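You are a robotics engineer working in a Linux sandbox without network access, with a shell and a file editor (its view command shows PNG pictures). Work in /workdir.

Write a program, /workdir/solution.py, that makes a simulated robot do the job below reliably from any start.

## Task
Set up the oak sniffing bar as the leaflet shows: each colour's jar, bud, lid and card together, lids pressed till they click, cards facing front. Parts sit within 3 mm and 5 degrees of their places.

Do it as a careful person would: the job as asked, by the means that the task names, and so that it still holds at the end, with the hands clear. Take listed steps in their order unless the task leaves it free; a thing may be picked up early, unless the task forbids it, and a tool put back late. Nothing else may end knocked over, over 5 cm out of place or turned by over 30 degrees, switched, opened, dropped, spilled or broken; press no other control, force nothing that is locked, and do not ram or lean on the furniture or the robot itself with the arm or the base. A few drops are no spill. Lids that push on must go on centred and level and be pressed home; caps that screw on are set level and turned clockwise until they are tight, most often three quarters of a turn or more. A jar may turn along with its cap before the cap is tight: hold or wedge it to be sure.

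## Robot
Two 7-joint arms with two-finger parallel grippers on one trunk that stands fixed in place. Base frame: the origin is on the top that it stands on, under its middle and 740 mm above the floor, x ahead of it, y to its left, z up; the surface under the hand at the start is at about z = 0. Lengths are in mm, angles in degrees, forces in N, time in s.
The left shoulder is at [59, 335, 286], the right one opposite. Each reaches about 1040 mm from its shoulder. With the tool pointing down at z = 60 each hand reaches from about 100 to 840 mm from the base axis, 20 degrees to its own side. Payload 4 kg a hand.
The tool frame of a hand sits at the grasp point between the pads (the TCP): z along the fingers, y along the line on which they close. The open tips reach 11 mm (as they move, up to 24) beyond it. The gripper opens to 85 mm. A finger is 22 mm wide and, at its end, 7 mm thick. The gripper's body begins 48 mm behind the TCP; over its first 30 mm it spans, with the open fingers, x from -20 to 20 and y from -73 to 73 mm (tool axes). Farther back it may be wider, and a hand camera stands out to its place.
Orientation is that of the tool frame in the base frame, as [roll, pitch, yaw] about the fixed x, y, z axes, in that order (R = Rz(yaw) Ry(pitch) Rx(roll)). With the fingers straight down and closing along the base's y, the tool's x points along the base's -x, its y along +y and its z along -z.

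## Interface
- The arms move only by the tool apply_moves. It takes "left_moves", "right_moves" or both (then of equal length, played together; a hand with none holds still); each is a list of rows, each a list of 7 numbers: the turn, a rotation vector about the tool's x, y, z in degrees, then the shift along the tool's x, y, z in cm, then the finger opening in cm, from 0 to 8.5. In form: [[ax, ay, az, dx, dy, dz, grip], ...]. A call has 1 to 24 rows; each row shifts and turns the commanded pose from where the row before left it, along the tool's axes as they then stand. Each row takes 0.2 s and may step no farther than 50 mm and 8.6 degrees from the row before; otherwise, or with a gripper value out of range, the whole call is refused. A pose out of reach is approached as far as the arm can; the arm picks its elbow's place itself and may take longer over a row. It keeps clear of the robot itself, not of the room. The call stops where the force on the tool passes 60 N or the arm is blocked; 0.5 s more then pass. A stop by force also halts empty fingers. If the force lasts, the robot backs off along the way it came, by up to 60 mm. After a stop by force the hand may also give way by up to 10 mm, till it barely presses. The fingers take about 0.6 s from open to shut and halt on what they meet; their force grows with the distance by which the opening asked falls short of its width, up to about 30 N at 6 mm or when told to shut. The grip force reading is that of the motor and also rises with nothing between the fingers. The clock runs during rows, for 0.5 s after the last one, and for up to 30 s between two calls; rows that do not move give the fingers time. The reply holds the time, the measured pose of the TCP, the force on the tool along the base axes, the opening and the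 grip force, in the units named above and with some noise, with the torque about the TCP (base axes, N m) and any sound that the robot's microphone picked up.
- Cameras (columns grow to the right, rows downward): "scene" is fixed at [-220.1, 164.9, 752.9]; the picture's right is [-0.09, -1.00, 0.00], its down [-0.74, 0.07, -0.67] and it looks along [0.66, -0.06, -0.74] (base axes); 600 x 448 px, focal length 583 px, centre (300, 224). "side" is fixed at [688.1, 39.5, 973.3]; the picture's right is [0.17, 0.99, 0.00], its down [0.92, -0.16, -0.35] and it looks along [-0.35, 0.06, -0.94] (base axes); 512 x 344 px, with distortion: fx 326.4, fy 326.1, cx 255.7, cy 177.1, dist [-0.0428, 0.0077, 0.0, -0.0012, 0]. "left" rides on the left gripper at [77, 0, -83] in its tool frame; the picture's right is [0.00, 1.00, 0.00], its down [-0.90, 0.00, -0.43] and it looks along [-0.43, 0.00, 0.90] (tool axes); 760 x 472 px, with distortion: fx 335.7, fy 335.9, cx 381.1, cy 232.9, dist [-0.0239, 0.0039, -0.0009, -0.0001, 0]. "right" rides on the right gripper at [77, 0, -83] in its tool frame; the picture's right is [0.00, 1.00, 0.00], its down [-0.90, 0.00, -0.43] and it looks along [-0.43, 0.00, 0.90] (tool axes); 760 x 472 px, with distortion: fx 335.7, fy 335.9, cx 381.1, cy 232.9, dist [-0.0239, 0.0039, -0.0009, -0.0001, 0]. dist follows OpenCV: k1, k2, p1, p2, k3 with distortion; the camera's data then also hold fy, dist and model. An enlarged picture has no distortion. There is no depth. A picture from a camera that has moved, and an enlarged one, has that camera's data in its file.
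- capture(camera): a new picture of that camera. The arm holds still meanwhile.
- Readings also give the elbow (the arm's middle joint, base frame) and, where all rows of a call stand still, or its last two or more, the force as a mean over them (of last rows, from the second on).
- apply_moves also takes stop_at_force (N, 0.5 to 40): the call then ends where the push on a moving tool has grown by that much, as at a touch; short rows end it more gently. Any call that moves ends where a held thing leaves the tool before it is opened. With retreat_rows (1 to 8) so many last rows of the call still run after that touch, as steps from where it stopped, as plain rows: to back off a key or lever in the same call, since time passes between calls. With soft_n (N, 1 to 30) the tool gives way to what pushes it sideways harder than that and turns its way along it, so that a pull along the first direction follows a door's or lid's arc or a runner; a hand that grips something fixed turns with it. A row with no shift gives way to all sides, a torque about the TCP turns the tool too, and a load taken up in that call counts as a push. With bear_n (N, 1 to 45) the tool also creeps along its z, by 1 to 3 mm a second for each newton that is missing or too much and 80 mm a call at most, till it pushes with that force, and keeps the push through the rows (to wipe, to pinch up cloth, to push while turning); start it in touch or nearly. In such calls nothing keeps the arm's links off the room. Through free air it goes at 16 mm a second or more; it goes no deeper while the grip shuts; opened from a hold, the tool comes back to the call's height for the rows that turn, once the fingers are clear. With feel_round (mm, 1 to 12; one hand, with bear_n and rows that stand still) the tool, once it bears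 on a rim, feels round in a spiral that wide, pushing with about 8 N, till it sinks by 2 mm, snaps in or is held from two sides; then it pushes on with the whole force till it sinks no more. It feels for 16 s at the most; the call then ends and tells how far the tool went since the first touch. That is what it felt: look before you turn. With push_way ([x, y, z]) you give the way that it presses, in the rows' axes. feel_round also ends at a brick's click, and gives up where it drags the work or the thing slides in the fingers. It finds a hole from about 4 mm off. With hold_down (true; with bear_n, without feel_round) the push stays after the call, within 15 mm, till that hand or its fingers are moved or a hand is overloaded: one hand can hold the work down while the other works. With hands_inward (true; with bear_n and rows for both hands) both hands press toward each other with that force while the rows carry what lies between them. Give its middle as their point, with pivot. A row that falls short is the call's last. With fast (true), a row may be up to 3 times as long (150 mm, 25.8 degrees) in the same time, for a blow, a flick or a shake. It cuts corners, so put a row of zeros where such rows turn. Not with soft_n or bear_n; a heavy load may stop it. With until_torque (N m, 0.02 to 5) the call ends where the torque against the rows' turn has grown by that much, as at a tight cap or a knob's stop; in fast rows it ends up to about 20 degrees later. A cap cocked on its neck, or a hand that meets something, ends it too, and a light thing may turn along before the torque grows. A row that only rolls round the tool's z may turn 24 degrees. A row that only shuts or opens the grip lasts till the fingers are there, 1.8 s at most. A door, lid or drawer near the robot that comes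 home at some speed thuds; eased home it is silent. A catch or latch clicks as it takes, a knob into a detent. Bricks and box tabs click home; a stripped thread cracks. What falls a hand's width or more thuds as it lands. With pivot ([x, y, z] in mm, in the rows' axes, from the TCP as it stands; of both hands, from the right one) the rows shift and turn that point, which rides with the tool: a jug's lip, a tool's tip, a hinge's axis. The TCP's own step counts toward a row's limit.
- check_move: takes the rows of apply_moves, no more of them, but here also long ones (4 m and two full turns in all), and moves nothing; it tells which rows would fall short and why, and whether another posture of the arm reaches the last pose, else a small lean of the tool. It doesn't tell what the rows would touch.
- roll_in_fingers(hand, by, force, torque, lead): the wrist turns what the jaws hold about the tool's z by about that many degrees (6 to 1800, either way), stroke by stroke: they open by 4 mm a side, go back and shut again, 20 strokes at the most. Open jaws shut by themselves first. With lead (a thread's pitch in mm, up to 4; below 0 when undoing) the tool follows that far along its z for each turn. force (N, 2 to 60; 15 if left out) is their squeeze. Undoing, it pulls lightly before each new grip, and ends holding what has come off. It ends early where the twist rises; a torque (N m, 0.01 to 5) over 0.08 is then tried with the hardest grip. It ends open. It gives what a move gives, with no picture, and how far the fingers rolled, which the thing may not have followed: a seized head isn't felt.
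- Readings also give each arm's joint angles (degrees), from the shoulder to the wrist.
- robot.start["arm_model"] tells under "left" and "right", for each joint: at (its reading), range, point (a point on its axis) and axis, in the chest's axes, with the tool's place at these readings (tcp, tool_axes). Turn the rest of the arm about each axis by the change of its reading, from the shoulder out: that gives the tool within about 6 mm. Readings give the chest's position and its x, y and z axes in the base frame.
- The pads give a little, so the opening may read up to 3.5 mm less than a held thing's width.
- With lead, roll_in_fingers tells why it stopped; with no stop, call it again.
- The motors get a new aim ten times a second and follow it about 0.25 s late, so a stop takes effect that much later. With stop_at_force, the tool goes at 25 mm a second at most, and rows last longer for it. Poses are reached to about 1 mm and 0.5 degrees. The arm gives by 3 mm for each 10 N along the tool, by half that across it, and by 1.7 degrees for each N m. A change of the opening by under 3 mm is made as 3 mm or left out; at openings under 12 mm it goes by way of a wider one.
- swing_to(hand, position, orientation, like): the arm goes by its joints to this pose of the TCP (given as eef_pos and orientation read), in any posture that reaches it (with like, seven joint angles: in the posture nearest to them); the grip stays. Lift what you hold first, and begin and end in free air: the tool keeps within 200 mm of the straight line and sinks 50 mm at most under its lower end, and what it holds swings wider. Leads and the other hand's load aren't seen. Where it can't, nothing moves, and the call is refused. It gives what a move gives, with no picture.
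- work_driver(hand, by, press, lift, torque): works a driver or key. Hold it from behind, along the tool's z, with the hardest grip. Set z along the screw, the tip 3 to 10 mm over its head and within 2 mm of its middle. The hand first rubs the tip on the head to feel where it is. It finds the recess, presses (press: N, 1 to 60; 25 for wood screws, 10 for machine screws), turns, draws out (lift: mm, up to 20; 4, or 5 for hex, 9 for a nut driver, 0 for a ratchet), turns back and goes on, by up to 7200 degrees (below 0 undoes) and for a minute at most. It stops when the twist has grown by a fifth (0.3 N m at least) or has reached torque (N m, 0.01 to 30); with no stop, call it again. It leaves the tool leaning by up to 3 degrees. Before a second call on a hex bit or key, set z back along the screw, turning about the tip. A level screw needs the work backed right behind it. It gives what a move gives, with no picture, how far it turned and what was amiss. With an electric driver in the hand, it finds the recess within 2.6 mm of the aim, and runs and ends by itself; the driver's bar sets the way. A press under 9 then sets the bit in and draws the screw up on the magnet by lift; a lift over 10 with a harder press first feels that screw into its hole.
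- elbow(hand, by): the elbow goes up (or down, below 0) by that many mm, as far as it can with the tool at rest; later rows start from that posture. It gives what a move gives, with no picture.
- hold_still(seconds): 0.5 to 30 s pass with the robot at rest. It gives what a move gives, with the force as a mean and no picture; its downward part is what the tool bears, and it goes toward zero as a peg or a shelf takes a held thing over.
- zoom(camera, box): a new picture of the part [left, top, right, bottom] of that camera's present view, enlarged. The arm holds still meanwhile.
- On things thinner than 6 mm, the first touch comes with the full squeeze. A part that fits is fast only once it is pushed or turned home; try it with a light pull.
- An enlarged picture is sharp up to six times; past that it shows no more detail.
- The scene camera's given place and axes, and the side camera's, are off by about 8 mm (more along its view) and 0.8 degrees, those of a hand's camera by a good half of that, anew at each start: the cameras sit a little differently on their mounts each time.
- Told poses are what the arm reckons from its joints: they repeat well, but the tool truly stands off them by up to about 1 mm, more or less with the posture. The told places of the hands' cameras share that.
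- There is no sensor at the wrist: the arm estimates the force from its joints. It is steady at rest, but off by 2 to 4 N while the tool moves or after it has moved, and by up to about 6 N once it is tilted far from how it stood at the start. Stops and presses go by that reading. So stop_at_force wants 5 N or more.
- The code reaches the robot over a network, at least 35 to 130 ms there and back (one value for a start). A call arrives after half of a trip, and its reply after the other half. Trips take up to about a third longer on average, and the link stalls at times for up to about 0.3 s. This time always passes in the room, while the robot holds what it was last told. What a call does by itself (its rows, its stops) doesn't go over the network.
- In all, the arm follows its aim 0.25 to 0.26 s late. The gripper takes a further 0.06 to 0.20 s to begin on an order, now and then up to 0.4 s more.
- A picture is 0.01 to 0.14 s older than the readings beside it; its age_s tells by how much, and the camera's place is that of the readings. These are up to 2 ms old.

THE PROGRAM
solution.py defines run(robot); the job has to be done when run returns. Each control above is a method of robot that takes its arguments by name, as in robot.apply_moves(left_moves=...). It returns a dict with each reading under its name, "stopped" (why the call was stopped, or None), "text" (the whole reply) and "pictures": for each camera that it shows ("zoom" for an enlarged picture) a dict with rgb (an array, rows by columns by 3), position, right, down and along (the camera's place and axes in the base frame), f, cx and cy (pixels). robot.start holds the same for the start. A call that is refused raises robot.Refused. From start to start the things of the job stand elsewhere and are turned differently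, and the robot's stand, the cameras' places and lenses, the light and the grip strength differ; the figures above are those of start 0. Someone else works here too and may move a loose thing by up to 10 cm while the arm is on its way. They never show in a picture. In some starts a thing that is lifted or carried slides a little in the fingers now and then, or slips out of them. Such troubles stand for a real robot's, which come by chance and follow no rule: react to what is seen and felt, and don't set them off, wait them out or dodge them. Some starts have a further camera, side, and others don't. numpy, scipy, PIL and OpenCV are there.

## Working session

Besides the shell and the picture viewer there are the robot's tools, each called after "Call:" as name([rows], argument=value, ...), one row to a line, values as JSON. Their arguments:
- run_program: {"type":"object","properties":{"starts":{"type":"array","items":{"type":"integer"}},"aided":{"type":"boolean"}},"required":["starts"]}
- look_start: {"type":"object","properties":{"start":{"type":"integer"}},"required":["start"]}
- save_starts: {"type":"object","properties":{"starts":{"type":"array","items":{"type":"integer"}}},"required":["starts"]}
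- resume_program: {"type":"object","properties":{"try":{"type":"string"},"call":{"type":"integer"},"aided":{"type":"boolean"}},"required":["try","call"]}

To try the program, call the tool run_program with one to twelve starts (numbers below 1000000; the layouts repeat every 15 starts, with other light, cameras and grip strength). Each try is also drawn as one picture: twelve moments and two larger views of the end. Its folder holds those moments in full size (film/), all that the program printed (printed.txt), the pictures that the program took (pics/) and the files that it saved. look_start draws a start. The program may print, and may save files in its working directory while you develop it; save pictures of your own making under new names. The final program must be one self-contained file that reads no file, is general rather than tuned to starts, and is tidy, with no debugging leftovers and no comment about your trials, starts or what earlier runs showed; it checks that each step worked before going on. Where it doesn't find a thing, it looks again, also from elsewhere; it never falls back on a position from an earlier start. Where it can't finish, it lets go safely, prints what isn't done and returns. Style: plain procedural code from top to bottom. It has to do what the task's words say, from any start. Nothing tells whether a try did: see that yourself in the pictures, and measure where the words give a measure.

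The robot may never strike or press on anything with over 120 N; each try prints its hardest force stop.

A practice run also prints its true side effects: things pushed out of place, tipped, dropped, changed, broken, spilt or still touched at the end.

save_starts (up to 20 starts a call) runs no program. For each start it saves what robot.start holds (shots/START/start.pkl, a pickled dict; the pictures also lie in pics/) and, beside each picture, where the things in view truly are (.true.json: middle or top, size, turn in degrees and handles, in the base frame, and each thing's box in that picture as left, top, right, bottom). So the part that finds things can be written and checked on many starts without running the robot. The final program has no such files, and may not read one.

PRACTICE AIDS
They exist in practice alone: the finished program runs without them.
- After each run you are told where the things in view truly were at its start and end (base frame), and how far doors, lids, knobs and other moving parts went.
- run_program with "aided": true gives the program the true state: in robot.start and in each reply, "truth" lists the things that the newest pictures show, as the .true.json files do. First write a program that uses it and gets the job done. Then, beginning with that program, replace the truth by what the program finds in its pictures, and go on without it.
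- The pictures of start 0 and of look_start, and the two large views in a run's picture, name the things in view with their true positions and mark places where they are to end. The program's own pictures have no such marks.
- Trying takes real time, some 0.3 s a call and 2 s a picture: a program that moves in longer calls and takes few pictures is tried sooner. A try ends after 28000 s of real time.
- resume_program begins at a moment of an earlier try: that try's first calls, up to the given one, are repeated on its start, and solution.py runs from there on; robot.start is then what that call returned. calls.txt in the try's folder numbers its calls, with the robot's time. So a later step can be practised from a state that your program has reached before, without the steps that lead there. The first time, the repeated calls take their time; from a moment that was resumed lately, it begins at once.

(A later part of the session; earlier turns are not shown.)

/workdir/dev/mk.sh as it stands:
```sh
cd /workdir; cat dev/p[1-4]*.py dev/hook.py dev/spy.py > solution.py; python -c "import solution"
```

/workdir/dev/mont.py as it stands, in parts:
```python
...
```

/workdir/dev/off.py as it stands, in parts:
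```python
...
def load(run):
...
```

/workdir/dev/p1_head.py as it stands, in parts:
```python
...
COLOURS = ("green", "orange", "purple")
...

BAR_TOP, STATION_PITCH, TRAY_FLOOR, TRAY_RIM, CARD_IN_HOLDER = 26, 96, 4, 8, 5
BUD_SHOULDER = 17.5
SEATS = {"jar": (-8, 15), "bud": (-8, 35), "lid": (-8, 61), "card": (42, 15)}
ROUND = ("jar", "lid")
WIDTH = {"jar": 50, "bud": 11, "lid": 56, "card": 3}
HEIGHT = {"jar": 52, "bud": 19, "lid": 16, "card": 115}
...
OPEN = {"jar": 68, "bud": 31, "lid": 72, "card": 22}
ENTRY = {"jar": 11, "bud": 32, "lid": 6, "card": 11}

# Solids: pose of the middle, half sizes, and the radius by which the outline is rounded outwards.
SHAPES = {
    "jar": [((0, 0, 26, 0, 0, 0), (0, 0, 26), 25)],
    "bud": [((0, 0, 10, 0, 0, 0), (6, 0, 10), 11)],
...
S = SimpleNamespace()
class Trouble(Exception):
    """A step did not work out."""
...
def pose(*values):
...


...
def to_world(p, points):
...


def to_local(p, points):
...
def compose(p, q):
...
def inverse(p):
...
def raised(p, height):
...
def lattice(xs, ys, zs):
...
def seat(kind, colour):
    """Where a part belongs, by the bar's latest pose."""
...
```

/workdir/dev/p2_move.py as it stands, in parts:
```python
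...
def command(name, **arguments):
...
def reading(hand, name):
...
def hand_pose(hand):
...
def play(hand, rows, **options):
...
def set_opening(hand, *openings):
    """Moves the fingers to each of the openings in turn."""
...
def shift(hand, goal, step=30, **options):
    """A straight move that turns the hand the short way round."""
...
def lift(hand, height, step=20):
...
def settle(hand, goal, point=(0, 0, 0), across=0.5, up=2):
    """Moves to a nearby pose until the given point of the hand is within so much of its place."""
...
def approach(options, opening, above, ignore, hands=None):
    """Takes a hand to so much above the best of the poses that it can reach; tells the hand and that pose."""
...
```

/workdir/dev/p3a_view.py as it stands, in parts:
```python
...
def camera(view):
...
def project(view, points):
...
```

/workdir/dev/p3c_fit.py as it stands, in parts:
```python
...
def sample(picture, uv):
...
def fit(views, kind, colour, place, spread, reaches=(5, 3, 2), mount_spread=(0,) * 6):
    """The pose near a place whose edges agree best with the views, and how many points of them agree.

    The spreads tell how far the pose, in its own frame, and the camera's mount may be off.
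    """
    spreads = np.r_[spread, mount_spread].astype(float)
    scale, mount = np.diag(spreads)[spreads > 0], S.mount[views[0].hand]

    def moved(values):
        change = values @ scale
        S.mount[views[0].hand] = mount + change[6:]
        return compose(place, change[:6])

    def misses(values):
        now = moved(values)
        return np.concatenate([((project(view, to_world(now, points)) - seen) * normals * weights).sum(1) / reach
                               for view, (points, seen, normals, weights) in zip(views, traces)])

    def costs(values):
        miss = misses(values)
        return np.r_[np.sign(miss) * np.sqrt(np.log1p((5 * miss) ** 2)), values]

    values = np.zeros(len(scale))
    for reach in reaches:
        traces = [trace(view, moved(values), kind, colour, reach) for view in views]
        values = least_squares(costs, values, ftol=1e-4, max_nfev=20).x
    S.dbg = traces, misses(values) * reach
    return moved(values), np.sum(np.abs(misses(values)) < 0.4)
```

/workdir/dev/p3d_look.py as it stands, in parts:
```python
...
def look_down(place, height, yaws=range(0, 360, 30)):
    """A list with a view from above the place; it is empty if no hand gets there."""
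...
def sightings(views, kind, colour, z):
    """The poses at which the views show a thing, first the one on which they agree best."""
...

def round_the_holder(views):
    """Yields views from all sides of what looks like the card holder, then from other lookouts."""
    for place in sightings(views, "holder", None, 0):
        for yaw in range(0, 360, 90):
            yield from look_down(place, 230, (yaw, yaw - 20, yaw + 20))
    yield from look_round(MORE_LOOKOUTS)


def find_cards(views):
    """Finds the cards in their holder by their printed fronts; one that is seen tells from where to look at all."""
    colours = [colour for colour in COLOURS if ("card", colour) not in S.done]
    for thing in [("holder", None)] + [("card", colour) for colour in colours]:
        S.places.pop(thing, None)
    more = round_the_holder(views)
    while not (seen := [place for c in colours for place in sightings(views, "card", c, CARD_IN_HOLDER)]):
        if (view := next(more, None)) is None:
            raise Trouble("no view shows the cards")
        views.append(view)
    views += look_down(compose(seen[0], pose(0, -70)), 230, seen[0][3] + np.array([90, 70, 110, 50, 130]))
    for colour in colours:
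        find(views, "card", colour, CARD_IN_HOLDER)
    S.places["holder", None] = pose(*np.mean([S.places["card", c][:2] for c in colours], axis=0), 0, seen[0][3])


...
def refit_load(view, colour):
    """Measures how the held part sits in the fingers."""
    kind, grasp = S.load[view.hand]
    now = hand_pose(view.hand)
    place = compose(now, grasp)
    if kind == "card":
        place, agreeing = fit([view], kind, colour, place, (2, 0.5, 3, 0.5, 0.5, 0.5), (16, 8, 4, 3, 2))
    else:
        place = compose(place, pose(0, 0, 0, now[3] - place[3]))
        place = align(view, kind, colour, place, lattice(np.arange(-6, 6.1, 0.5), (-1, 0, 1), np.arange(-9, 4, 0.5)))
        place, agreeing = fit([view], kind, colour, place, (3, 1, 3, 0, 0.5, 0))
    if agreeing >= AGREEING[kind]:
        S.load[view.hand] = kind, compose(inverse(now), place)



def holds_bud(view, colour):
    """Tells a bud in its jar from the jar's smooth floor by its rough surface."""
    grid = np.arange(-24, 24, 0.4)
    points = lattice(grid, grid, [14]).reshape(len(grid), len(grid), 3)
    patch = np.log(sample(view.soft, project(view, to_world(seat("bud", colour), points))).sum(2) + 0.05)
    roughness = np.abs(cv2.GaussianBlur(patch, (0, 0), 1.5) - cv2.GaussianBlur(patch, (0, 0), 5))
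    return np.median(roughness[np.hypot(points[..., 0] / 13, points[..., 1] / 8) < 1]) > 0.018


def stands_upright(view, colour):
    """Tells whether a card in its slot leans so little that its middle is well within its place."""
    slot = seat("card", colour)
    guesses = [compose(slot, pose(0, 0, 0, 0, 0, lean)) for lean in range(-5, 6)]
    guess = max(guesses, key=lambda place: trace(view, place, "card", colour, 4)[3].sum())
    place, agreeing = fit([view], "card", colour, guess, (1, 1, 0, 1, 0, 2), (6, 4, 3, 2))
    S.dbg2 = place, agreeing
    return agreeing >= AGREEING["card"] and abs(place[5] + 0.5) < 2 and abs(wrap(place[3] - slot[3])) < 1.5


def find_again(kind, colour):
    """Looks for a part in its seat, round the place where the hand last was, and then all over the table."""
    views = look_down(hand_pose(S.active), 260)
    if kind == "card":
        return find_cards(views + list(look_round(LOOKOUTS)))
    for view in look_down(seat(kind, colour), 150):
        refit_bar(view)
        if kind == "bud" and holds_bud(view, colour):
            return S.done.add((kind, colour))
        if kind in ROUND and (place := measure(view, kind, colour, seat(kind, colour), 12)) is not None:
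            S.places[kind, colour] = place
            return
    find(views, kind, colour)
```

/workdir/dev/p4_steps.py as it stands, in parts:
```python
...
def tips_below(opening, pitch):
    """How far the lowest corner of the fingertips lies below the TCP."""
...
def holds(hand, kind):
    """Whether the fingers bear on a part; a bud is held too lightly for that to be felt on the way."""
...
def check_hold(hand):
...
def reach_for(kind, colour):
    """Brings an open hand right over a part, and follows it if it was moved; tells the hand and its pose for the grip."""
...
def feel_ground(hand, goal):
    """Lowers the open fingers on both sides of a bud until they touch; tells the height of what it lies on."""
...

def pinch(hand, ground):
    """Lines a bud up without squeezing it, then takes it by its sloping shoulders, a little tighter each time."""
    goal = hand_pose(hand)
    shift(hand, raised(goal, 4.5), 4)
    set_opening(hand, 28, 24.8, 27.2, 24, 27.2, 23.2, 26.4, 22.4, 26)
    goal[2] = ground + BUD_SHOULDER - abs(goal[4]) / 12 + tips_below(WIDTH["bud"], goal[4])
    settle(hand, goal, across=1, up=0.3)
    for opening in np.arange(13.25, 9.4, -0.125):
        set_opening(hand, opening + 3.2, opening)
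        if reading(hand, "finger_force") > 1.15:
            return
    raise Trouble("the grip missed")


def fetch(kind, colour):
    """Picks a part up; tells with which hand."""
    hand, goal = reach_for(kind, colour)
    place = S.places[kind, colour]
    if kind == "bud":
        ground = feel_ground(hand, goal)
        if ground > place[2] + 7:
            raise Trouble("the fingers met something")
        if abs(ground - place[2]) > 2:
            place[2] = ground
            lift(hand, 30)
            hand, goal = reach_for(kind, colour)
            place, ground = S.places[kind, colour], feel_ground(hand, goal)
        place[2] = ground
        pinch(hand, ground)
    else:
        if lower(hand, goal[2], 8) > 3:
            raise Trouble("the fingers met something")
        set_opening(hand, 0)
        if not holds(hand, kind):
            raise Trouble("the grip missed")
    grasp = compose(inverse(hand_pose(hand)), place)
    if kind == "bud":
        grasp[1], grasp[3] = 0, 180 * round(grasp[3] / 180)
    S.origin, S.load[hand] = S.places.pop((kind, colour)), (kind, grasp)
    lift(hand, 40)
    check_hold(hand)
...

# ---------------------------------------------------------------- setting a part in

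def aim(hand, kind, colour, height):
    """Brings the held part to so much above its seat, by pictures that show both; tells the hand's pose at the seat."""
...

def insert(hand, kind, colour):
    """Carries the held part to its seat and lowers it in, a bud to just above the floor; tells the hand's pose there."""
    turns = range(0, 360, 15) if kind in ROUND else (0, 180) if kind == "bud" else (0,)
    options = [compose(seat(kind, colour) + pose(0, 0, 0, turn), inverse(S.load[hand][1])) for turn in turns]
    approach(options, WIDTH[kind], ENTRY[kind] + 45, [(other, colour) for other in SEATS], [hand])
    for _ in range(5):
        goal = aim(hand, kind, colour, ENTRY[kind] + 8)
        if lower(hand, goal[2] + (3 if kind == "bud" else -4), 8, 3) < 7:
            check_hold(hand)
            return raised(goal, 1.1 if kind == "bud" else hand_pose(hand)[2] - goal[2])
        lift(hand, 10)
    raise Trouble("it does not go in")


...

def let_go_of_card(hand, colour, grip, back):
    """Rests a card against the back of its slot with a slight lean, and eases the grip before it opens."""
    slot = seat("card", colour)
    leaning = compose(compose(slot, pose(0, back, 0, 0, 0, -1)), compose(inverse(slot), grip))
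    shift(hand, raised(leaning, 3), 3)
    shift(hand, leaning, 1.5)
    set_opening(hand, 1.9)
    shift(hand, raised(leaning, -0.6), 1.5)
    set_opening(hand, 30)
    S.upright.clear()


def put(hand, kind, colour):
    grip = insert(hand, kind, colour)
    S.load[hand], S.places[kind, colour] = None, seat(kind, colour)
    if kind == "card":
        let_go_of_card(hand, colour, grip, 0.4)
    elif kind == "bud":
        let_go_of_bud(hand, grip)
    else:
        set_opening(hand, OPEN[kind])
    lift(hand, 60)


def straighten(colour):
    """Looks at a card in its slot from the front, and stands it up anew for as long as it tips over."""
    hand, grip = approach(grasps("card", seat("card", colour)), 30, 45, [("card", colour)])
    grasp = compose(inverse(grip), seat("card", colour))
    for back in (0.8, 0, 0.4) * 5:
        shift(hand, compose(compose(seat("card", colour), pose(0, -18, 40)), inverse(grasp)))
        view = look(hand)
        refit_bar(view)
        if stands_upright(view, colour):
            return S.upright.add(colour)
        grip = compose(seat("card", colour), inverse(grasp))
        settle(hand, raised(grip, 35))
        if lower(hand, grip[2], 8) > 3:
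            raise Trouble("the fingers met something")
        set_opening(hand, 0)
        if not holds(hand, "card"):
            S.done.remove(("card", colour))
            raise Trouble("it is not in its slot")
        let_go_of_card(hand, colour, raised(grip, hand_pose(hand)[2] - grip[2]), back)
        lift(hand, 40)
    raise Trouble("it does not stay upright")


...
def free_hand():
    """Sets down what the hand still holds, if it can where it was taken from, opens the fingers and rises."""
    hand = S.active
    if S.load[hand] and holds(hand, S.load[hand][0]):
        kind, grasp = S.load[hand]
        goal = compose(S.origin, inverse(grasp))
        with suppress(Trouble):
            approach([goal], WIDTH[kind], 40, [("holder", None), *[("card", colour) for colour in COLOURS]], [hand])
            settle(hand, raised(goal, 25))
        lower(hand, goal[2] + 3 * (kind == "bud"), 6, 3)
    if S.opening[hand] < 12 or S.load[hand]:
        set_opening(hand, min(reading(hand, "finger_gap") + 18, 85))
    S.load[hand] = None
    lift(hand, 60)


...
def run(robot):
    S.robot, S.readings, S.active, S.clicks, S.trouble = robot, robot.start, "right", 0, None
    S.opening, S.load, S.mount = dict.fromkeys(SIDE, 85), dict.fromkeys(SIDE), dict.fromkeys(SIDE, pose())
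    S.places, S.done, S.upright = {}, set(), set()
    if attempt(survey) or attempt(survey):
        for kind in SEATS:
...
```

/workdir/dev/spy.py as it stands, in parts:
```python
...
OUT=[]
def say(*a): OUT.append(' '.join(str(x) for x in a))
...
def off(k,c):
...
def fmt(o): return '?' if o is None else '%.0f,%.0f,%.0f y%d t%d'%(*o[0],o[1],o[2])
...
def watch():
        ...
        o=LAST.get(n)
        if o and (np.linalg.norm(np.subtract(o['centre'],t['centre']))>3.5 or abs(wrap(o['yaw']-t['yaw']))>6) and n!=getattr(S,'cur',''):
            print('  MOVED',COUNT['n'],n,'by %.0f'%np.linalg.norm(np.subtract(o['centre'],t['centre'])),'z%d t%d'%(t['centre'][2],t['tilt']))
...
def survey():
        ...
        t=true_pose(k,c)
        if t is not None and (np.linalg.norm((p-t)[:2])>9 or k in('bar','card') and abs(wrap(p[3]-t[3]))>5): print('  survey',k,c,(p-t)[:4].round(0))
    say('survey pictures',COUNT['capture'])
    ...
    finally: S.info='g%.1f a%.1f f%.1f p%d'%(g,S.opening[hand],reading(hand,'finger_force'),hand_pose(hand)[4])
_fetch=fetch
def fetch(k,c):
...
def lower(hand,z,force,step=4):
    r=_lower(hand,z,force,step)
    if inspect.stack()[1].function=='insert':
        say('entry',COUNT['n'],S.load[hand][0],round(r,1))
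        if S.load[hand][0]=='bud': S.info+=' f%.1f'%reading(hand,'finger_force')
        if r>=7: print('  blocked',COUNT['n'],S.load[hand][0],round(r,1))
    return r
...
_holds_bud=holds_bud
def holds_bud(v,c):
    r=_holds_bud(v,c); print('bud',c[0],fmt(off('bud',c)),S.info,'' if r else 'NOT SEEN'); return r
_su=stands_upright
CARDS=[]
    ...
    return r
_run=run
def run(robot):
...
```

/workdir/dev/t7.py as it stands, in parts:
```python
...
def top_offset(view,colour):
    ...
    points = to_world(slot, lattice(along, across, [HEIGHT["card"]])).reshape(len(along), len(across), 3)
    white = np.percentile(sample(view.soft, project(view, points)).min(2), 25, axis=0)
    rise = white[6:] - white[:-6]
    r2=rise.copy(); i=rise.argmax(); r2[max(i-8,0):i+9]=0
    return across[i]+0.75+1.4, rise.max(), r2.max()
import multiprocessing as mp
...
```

```bash
cd /workdir; cat > dev/t4.py <<'E'
exec(open('dev/off.py').read())
L=load('062_start16')
ims=[]
for p in L:
    if p['n']>545 and len(ims)<6:
        print(p['n'],p['tag'],p['truth']['purple name card']); ims.append(cv2.resize(p['rgb'],None,fx=.66,fy=.66))
cv2.imwrite('dev/m1.png',cv2.cvtColor(np.vstack([np.hstack(ims[:3]),np.hstack(ims[3:])]),cv2.COLOR_RGB2BGR))
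E
python dev/t4.py
```

```text
551 look_down {'name': 'purple name card', 'centre': [502.0, -248.0, 63.0], 'size': [70.0, 3.0, 115.0], 'yaw': -75.0, 'tilt': 2, 'foot_top_z': [5.0, 120.0]}
554 look_round {'name': 'purple name card', 'centre': [502.0, -248.0, 63.0], 'size': [70.0, 3.0, 115.0], 'yaw': -75.0, 'tilt': 2, 'foot_top_z': [5.0, 120.0]}
558 look_round {'name': 'purple name card', 'centre': [502.0, -248.0, 63.0], 'size': [70.0, 3.0, 115.0], 'yaw': -75.0, 'tilt': 2, 'foot_top_z': [5.0, 120.0]}
564 look_round {'name': 'purple name card', 'centre': [502.0, -248.0, 63.0], 'size': [70.0, 3.0, 115.0], 'yaw': -75.0, 'tilt': 2, 'foot_top_z': [5.0, 120.0]}
568 look_round {'name': 'purple name card', 'centre': [502.0, -248.0, 63.0], 'size': [70.0, 3.0, 115.0], 'yaw': -75.0, 'tilt': 2, 'foot_top_z': [5.0, 120.0]}
575 look_down {'name': 'purple name card', 'centre': [502.0, -248.0, 63.0], 'size': [70.0, 3.0, 115.0], 'yaw': -75.0, 'tilt': 2, 'foot_top_z': [5.0, 120.0]}
```

View /workdir/dev/m1.png

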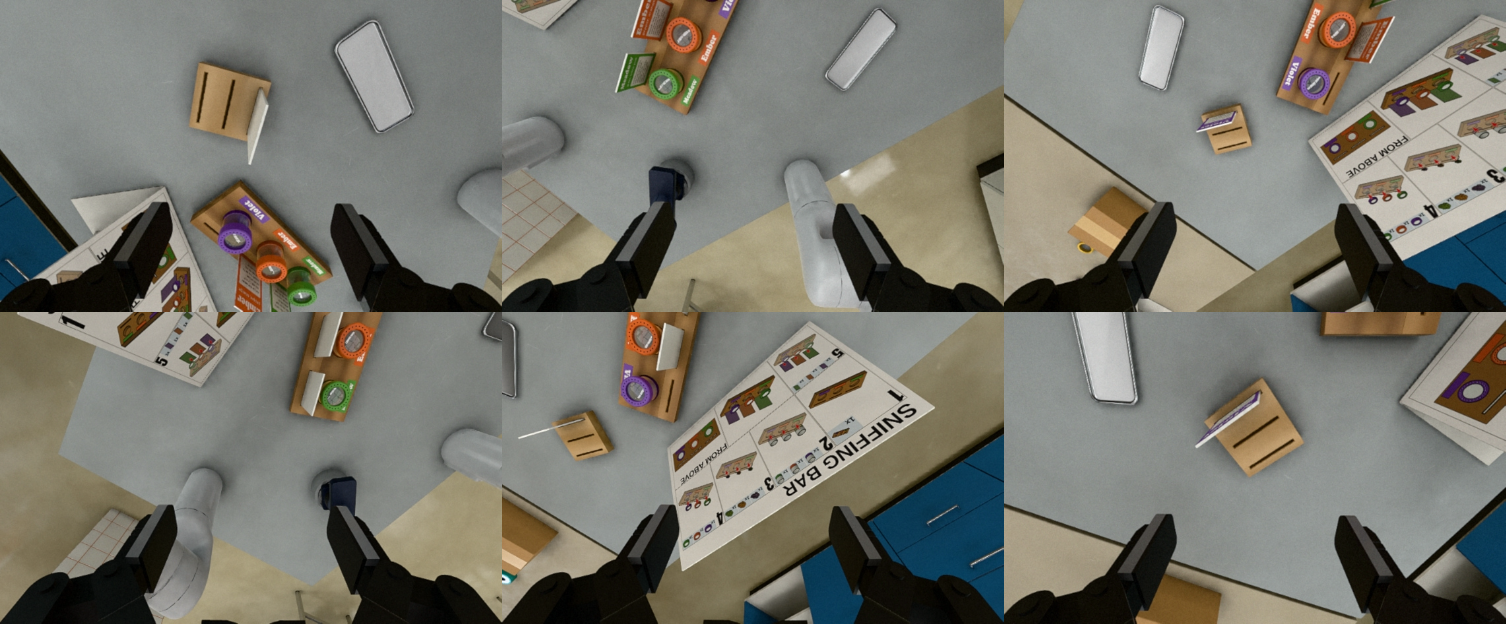

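```bash
cd /workdir; mkdir -p dev/old2; cp dev/p[1-4]*.py dev/old2/; python - <<'E'
def sub(f,a,b):
    s=open(f).read(); assert s.count(a)==1,(f,a,s.count(a)); open(f,'w').write(s.replace(a,b))
H='dev/p1_head.py'; D='dev/p3d_look.py'; P='dev/p4_steps.py'
sub(H,"""BAR_TOP, STATION_PITCH, TRAY_FLOOR, TRAY_RIM, CARD_IN_HOLDER = 26, 96, 4, 8, 5
BUD_SHOULDER = 17.5
""","""BAR_TOP, STATION_PITCH, JAR_RIM, TRAY_FLOOR, TRAY_RIM, CARD_IN_HOLDER = 26, 96, 67, 4, 8, 5
""")
sub(H,'"bud": 11, "lid": 56','"bud": 12, "lid": 56')
sub(H,"""ENTRY = {"jar": 11, "bud": 32, "lid": 6, "card": 11}
""","""ENTRY = {"jar": 11, "bud": 32, "lid": 6, "card": 11}

# Grips on a bud: height of the fingertips and opening. Only the narrow one fits deep into a jar.
BY_SHOULDERS, BY_SIDES = (16.8, 12), (7.5, 21.8)
""")
sub(D,'''def round_the_holder(views):
    """Yields views from all sides of what looks like the card holder, then from other lookouts."""
    for place in sightings(views, "holder", None, 0):
        for yaw in range(0, 360, 90):
            yield from look_down(place, 230, (yaw, yaw - 20, yaw + 20))
''','''def look_at_front(place):
    return look_down(compose(place, pose(0, -70)), 230, place[3] + np.array([90, 70, 110, 50, 130]))


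def round_the_holder(views):
    """Yields views from all sides of what looks like the card holder, then from other lookouts."""
    for place in sightings(views, "holder", None, 0):
        for turn in (0, 180, 90, 270):
            yield from look_at_front(place + pose(0, 0, 0, turn))
''')
sub(D,'''    views += look_down(compose(seen[0], pose(0, -70)), 230, seen[0][3] + np.array([90, 70, 110, 50, 130]))
''','''    views += look_at_front(seen[0])
''')
sub(D,'''    """Measures how the held part sits in the fingers."""
    kind, grasp = S.load[view.hand]
    now = hand_pose(view.hand)
    place = compose(now, grasp)
    if kind == "card":
        place, agreeing = fit([view], kind, colour, place, (2, 0.5, 3, 0.5, 0.5, 0.5), (16, 8, 4, 3, 2))
''','''    """Measures how the held part sits in the fingers, starting from how it was taken."""
    kind, now = S.load[view.hand][0], hand_pose(view.hand)
    place = compose(now, S.first_grasp)
    if kind == "card":
        place, agreeing = fit([view], kind, colour, place, (2, 0.5, 1.5, 0.5, 0.5, 0.5), (16, 8, 4, 3, 2))
''')
sub(D,"""place)



def holds_bud""","""place)


def holds_bud""")
s=open(D).read(); i=s.index('def stands_upright'); j=s.index('def find_again')
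s=s[:i]+'''def top_offset(view, colour):
    """How far the white top edge of a card in its slot stands behind the slot's middle."""
    slot = seat("card", colour)
    along, across = np.arange(4, 33, 2) * np.sign(to_local(slot, camera(view)[:3])[0]), np.arange(-14, 12, 0.25)
    points = to_world(slot, lattice(along, across, [HEIGHT["card"]])).reshape(len(along), len(across), 3)
    white = np.percentile(sample(view.soft, project(view, points)).min(2), 10, axis=0)
    rise = white[6:] - white[:-6]
    return across[rise.argmax() + 3] + WIDTH["card"] / 2 if rise.max() > 0.25 else np.inf


'''+s[j:]
open(D,'w').write(s)
sub(P,"if stands_upright(view, colour):","if abs(top_offset(view, colour)) < 4.6:")
s=open(P).read(); i=s.index('def pinch'); j=s.index('# ---------------------------------------------------------------- setting a part in')
s=s[:i]+'''def pinch(hand, ground):
    """Lines a bud up without squeezing it, then grips it a little tighter each time until it is just felt."""
    goal, (height, width) = hand_pose(hand), S.bud_grip
    shift(hand, raised(goal, 4.5), 4)
    set_opening(hand, 28, 24.8, 27.2, 24, 27.2, 23.2, 26.4, 22.4, 26)
    lean = abs(goal[4]) / (12 if S.bud_grip == BY_SHOULDERS else 6)
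    goal[2] = ground + height - lean + tips_below(width, goal[4])
    settle(hand, goal, across=1, up=0.3)
    for opening in np.arange(width + 2, width - 2, -0.125):
        set_opening(hand, opening + 3.2, opening)
        if reading(hand, "finger_force") > 1.15:
            break


def try_bud_grip(hand):
    """Holds a bud just above the ground for a while; if it slips, buds are taken by their sides from then on."""
    shift(hand, raised(hand_pose(hand), 5), 3)
    command("hold_still", seconds=3)
    if reading(hand, "finger_force") < 0.45:
        S.bud_grip = BY_SIDES
        raise Trouble("it slips out of the fingers")


def fetch(kind, colour):
    """Picks a part up; tells with which hand."""
    hand, goal = reach_for(kind, colour)
    place = S.places[kind, colour]
    if kind == "bud":
        ground = feel_ground(hand, goal)
        if ground > place[2] + 7:
            raise Trouble("the fingers met something")
        if abs(ground - place[2]) > 2:
            place[2] = ground
            lift(hand, 30)
            hand, goal = reach_for(kind, colour)
            place, ground = S.places[kind, colour], feel_ground(hand, goal)
        place[2] = ground
        pinch(hand, ground)
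    else:
        if lower(hand, goal[2], 8) > 3:
            raise Trouble("the fingers met something")
        set_opening(hand, 0)
        if not holds(hand, kind):
            raise Trouble("the grip missed")
    S.origin = hand_pose(hand)
    S.first_grasp = compose(inverse(S.origin), place)
    if kind == "bud":
        S.first_grasp[[1, 3]] = 0, 180 * round(S.first_grasp[3] / 180)
        try_bud_grip(hand)
    S.load[hand] = kind, S.first_grasp
    del S.places[kind, colour]
    lift(hand, 40)
    check_hold(hand)
    return hand


'''+s[j:]
i=s.index('def insert'); j=s.index('def let_go_of_card')
s=s[:i]+'''def carry(hand, kind, colour):
    turns = range(0, 360, 15) if kind in ROUND else (0, 180) if kind == "bud" else (0,)
    options = [compose(seat(kind, colour) + pose(0, 0, 0, turn), inverse(S.load[hand][1])) for turn in turns]
    approach(options, WIDTH[kind], ENTRY[kind] + 45, [(other, colour) for other in SEATS], [hand])


def insert(hand, kind, colour):
    """Lowers the held part onto its seat, at last by feeling round for the way in; tells the hand's pose there."""
    for feel in (False, False, True, True, True):
        goal = aim(hand, kind, colour, ENTRY[kind] + 8)
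        if lower(hand, goal[2] - 4, 8, 3) > 4 + ENTRY[kind] / 2 and feel:
            play(hand, [[0] * 7] * 2, bear_n=6, feel_round=3)
        check_hold(hand)
        if (left := hand_pose(hand)[2] - goal[2]) < ENTRY[kind] / 2:
            return raised(goal, left)
        lift(hand, 10)
    raise Trouble("it does not go in")


def insert_bud(hand, colour):
    """Lowers a bud to just above the jar's floor, or as far as the fingers fit in; tells the hand's pose there."""
    for _ in range(5):
        goal = raised(aim(hand, "bud", colour, ENTRY["bud"] + 8), 1.1)
        if S.bud_grip == BY_SIDES:
            goal[2] = JAR_RIM - 4.5 + tips_below(S.opening[hand], goal[4])
        if lower(hand, goal[2] + 2, 8, 3) < 4:
            return goal
        lift(hand, 10)
    raise Trouble("it does not go in")


def let_go_of_bud(hand, grip):
    """The jar leaves the fingers little room to open, so they narrow again once they are off the bud."""
    settle(hand, grip, across=0.7, up=0.4)
    set_opening(hand, S.opening[hand] + 3.2)
    lift(hand, 3.5)
    set_opening(hand, S.opening[hand] - 3.2)


'''+s[j:]
open(P,'w').write(s)
sub(P,'''    grip = insert(hand, kind, colour)
''','''    carry(hand, kind, colour)
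    grip = insert_bud(hand, colour) if kind == "bud" else insert(hand, kind, colour)
''')
sub(P,'''        kind, grasp = S.load[hand]
        goal = compose(S.origin, inverse(grasp))
        with suppress(Trouble):
            approach([goal], WIDTH[kind], 40, [("holder", None), *[("card", colour) for colour in COLOURS]], [hand])
            settle(hand, raised(goal, 25))
        lower(hand, goal[2] + 3 * (kind == "bud"), 6, 3)
    if S.opening[hand] < 12 or S.load[hand]:
''','''        kind = S.load[hand][0]
        with suppress(Trouble):
            approach([S.origin], WIDTH[kind], 40, [("holder", None), *[("card", colour) for colour in COLOURS]], [hand])
            settle(hand, raised(S.origin, 25))
        lower(hand, S.origin[2] + 2 * (kind == "bud"), 6, 3)
    if S.opening[hand] < OPEN["card"] or S.load[hand]:
''')
sub(P,"S.places, S.done, S.upright = {}, set(), set()","S.places, S.done, S.upright, S.bud_grip = {}, set(), set(), BY_SHOULDERS")
sub('dev/p3c_fit.py',"    S.dbg = traces, misses(values) * reach\n","")
Y='dev/spy.py'
s=open(Y).read(); i=s.index('_su=stands_upright'); j=s.index('_run=run')
s=s[:i]+'''_su=top_offset
CARDS=[]
def top_offset(v,c):
    r=_su(v,c); o=off('card',c)
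    say('card',c,COUNT['n'],'%.1f'%r,fmt(o))
    CARDS.append(c[0]+'%.0f '%r if abs(r)<4.6 else c[0])
    if o and abs(r)<4.6 and o[2]>2: print('  CARD?',OUT[-1])
    return r
'''+s[j:]
s=s.replace("n!=getattr(S,'cur',''):","n!=getattr(S,'cur','') and ('name card' not in n or np.linalg.norm(np.subtract(o['centre'],t['centre']))>11):")
s=s.replace("function=='insert':","function.startswith('insert'):").replace("if r>=7:","if r>=(4 if S.load[hand][0]=='bud' else 4+ENTRY[S.load[hand][0]]/2):")
s=s.replace("    r=_holds_bud(v,c); print('bud',c[0],fmt(off('bud',c)),S.info,'' if r else 'NOT SEEN'); return r",
"""    r=_holds_bud(v,c); o=off('bud',c); far=o and np.abs(o[0]).max()>25
    if r or not far or inspect.stack()[1].function=='set_up': print('bud',c[0],fmt(o),S.info,'' if r else 'NOT SEEN')
    return r""")
s=s.replace("print('  survey',k,c,(p-t)[:4].round(0))","say('  survey',k,c,(p-t)[:4].round(0))")
s=s.replace("_fetch=fetch","""_tbg=try_bud_grip
def try_bud_grip(hand):
    try: _tbg(hand)
    finally: S.info+=' f%.1f'%reading(hand,'finger_force'); say('grip',COUNT['n'],S.info)
_fetch=fetch""")
open(Y,'w').write(s)
E
sed -i 's/return across\[i\]+0.75+1.4, rise.max(), r2.max()/return across[i]+0.75+1.5, rise.max(), r2.max()/; s/, 25, axis=0)/, 10, axis=0)/' dev/t7.py; python dev/t7.py | head -12; sh dev/mk.sh
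```

```text
tilt 0 20 abs offset pct [0.  0.  0.2 0.5 0.5] rise min 0.65 ratio max 0.7
tilt 1 156 abs offset pct [2.  2.2 2.8 3.2 3.5] rise min 0.63 ratio max 0.74
tilt 2 62 abs offset pct [3.  3.2 3.8 4.8 5. ] rise min 0.64 ratio max 0.6
tilt 3 1 abs offset pct [6.2 6.2 6.2 6.2 6.2] rise min 1.1 ratio max 0.36
tilt 5 157 abs offset pct [ 8.2  8.5  8.8  9.  10.5] rise min 0.44 ratio max 0.97
('062_start21', 450, 'green', np.float64(8.75), np.float32(0.69413805), np.float32(0.45806575), np.float64(5.16303695136846), 5)
('062_start21', 643, 'green', np.float64(3.25), np.float32(0.71937203), np.float32(0.44465283), np.float64(2.9178648916247805), 1)
('062_start21', 1076, 'green', np.float64(9.0), np.float32(0.78169143), np.float32(0.50962245), np.float64(4.9136723381592455), 5)
('062_start21', 1385, 'green', np.float64(8.75), np.float32(0.80250645), np.float32(0.52093637), np.float64(5.051327096793981), 5)
('062_start21', 1400, 'green', np.float64(9.0), np.float32(0.7878264), np.float32(0.47841316), np.float64(5.7707653198248465), 5)
('062_start21', 1580, 'green', np.float64(8.75), np.float32(0.7947421), np.float32(0.5117371), np.float64(5.699657109581449), 5)
('062_start21', 1604, 'green', np.float64(8.75), np.float32(0.77977437), np.float32(0.50612056), np.float64(6.10283407941905), 5)
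```

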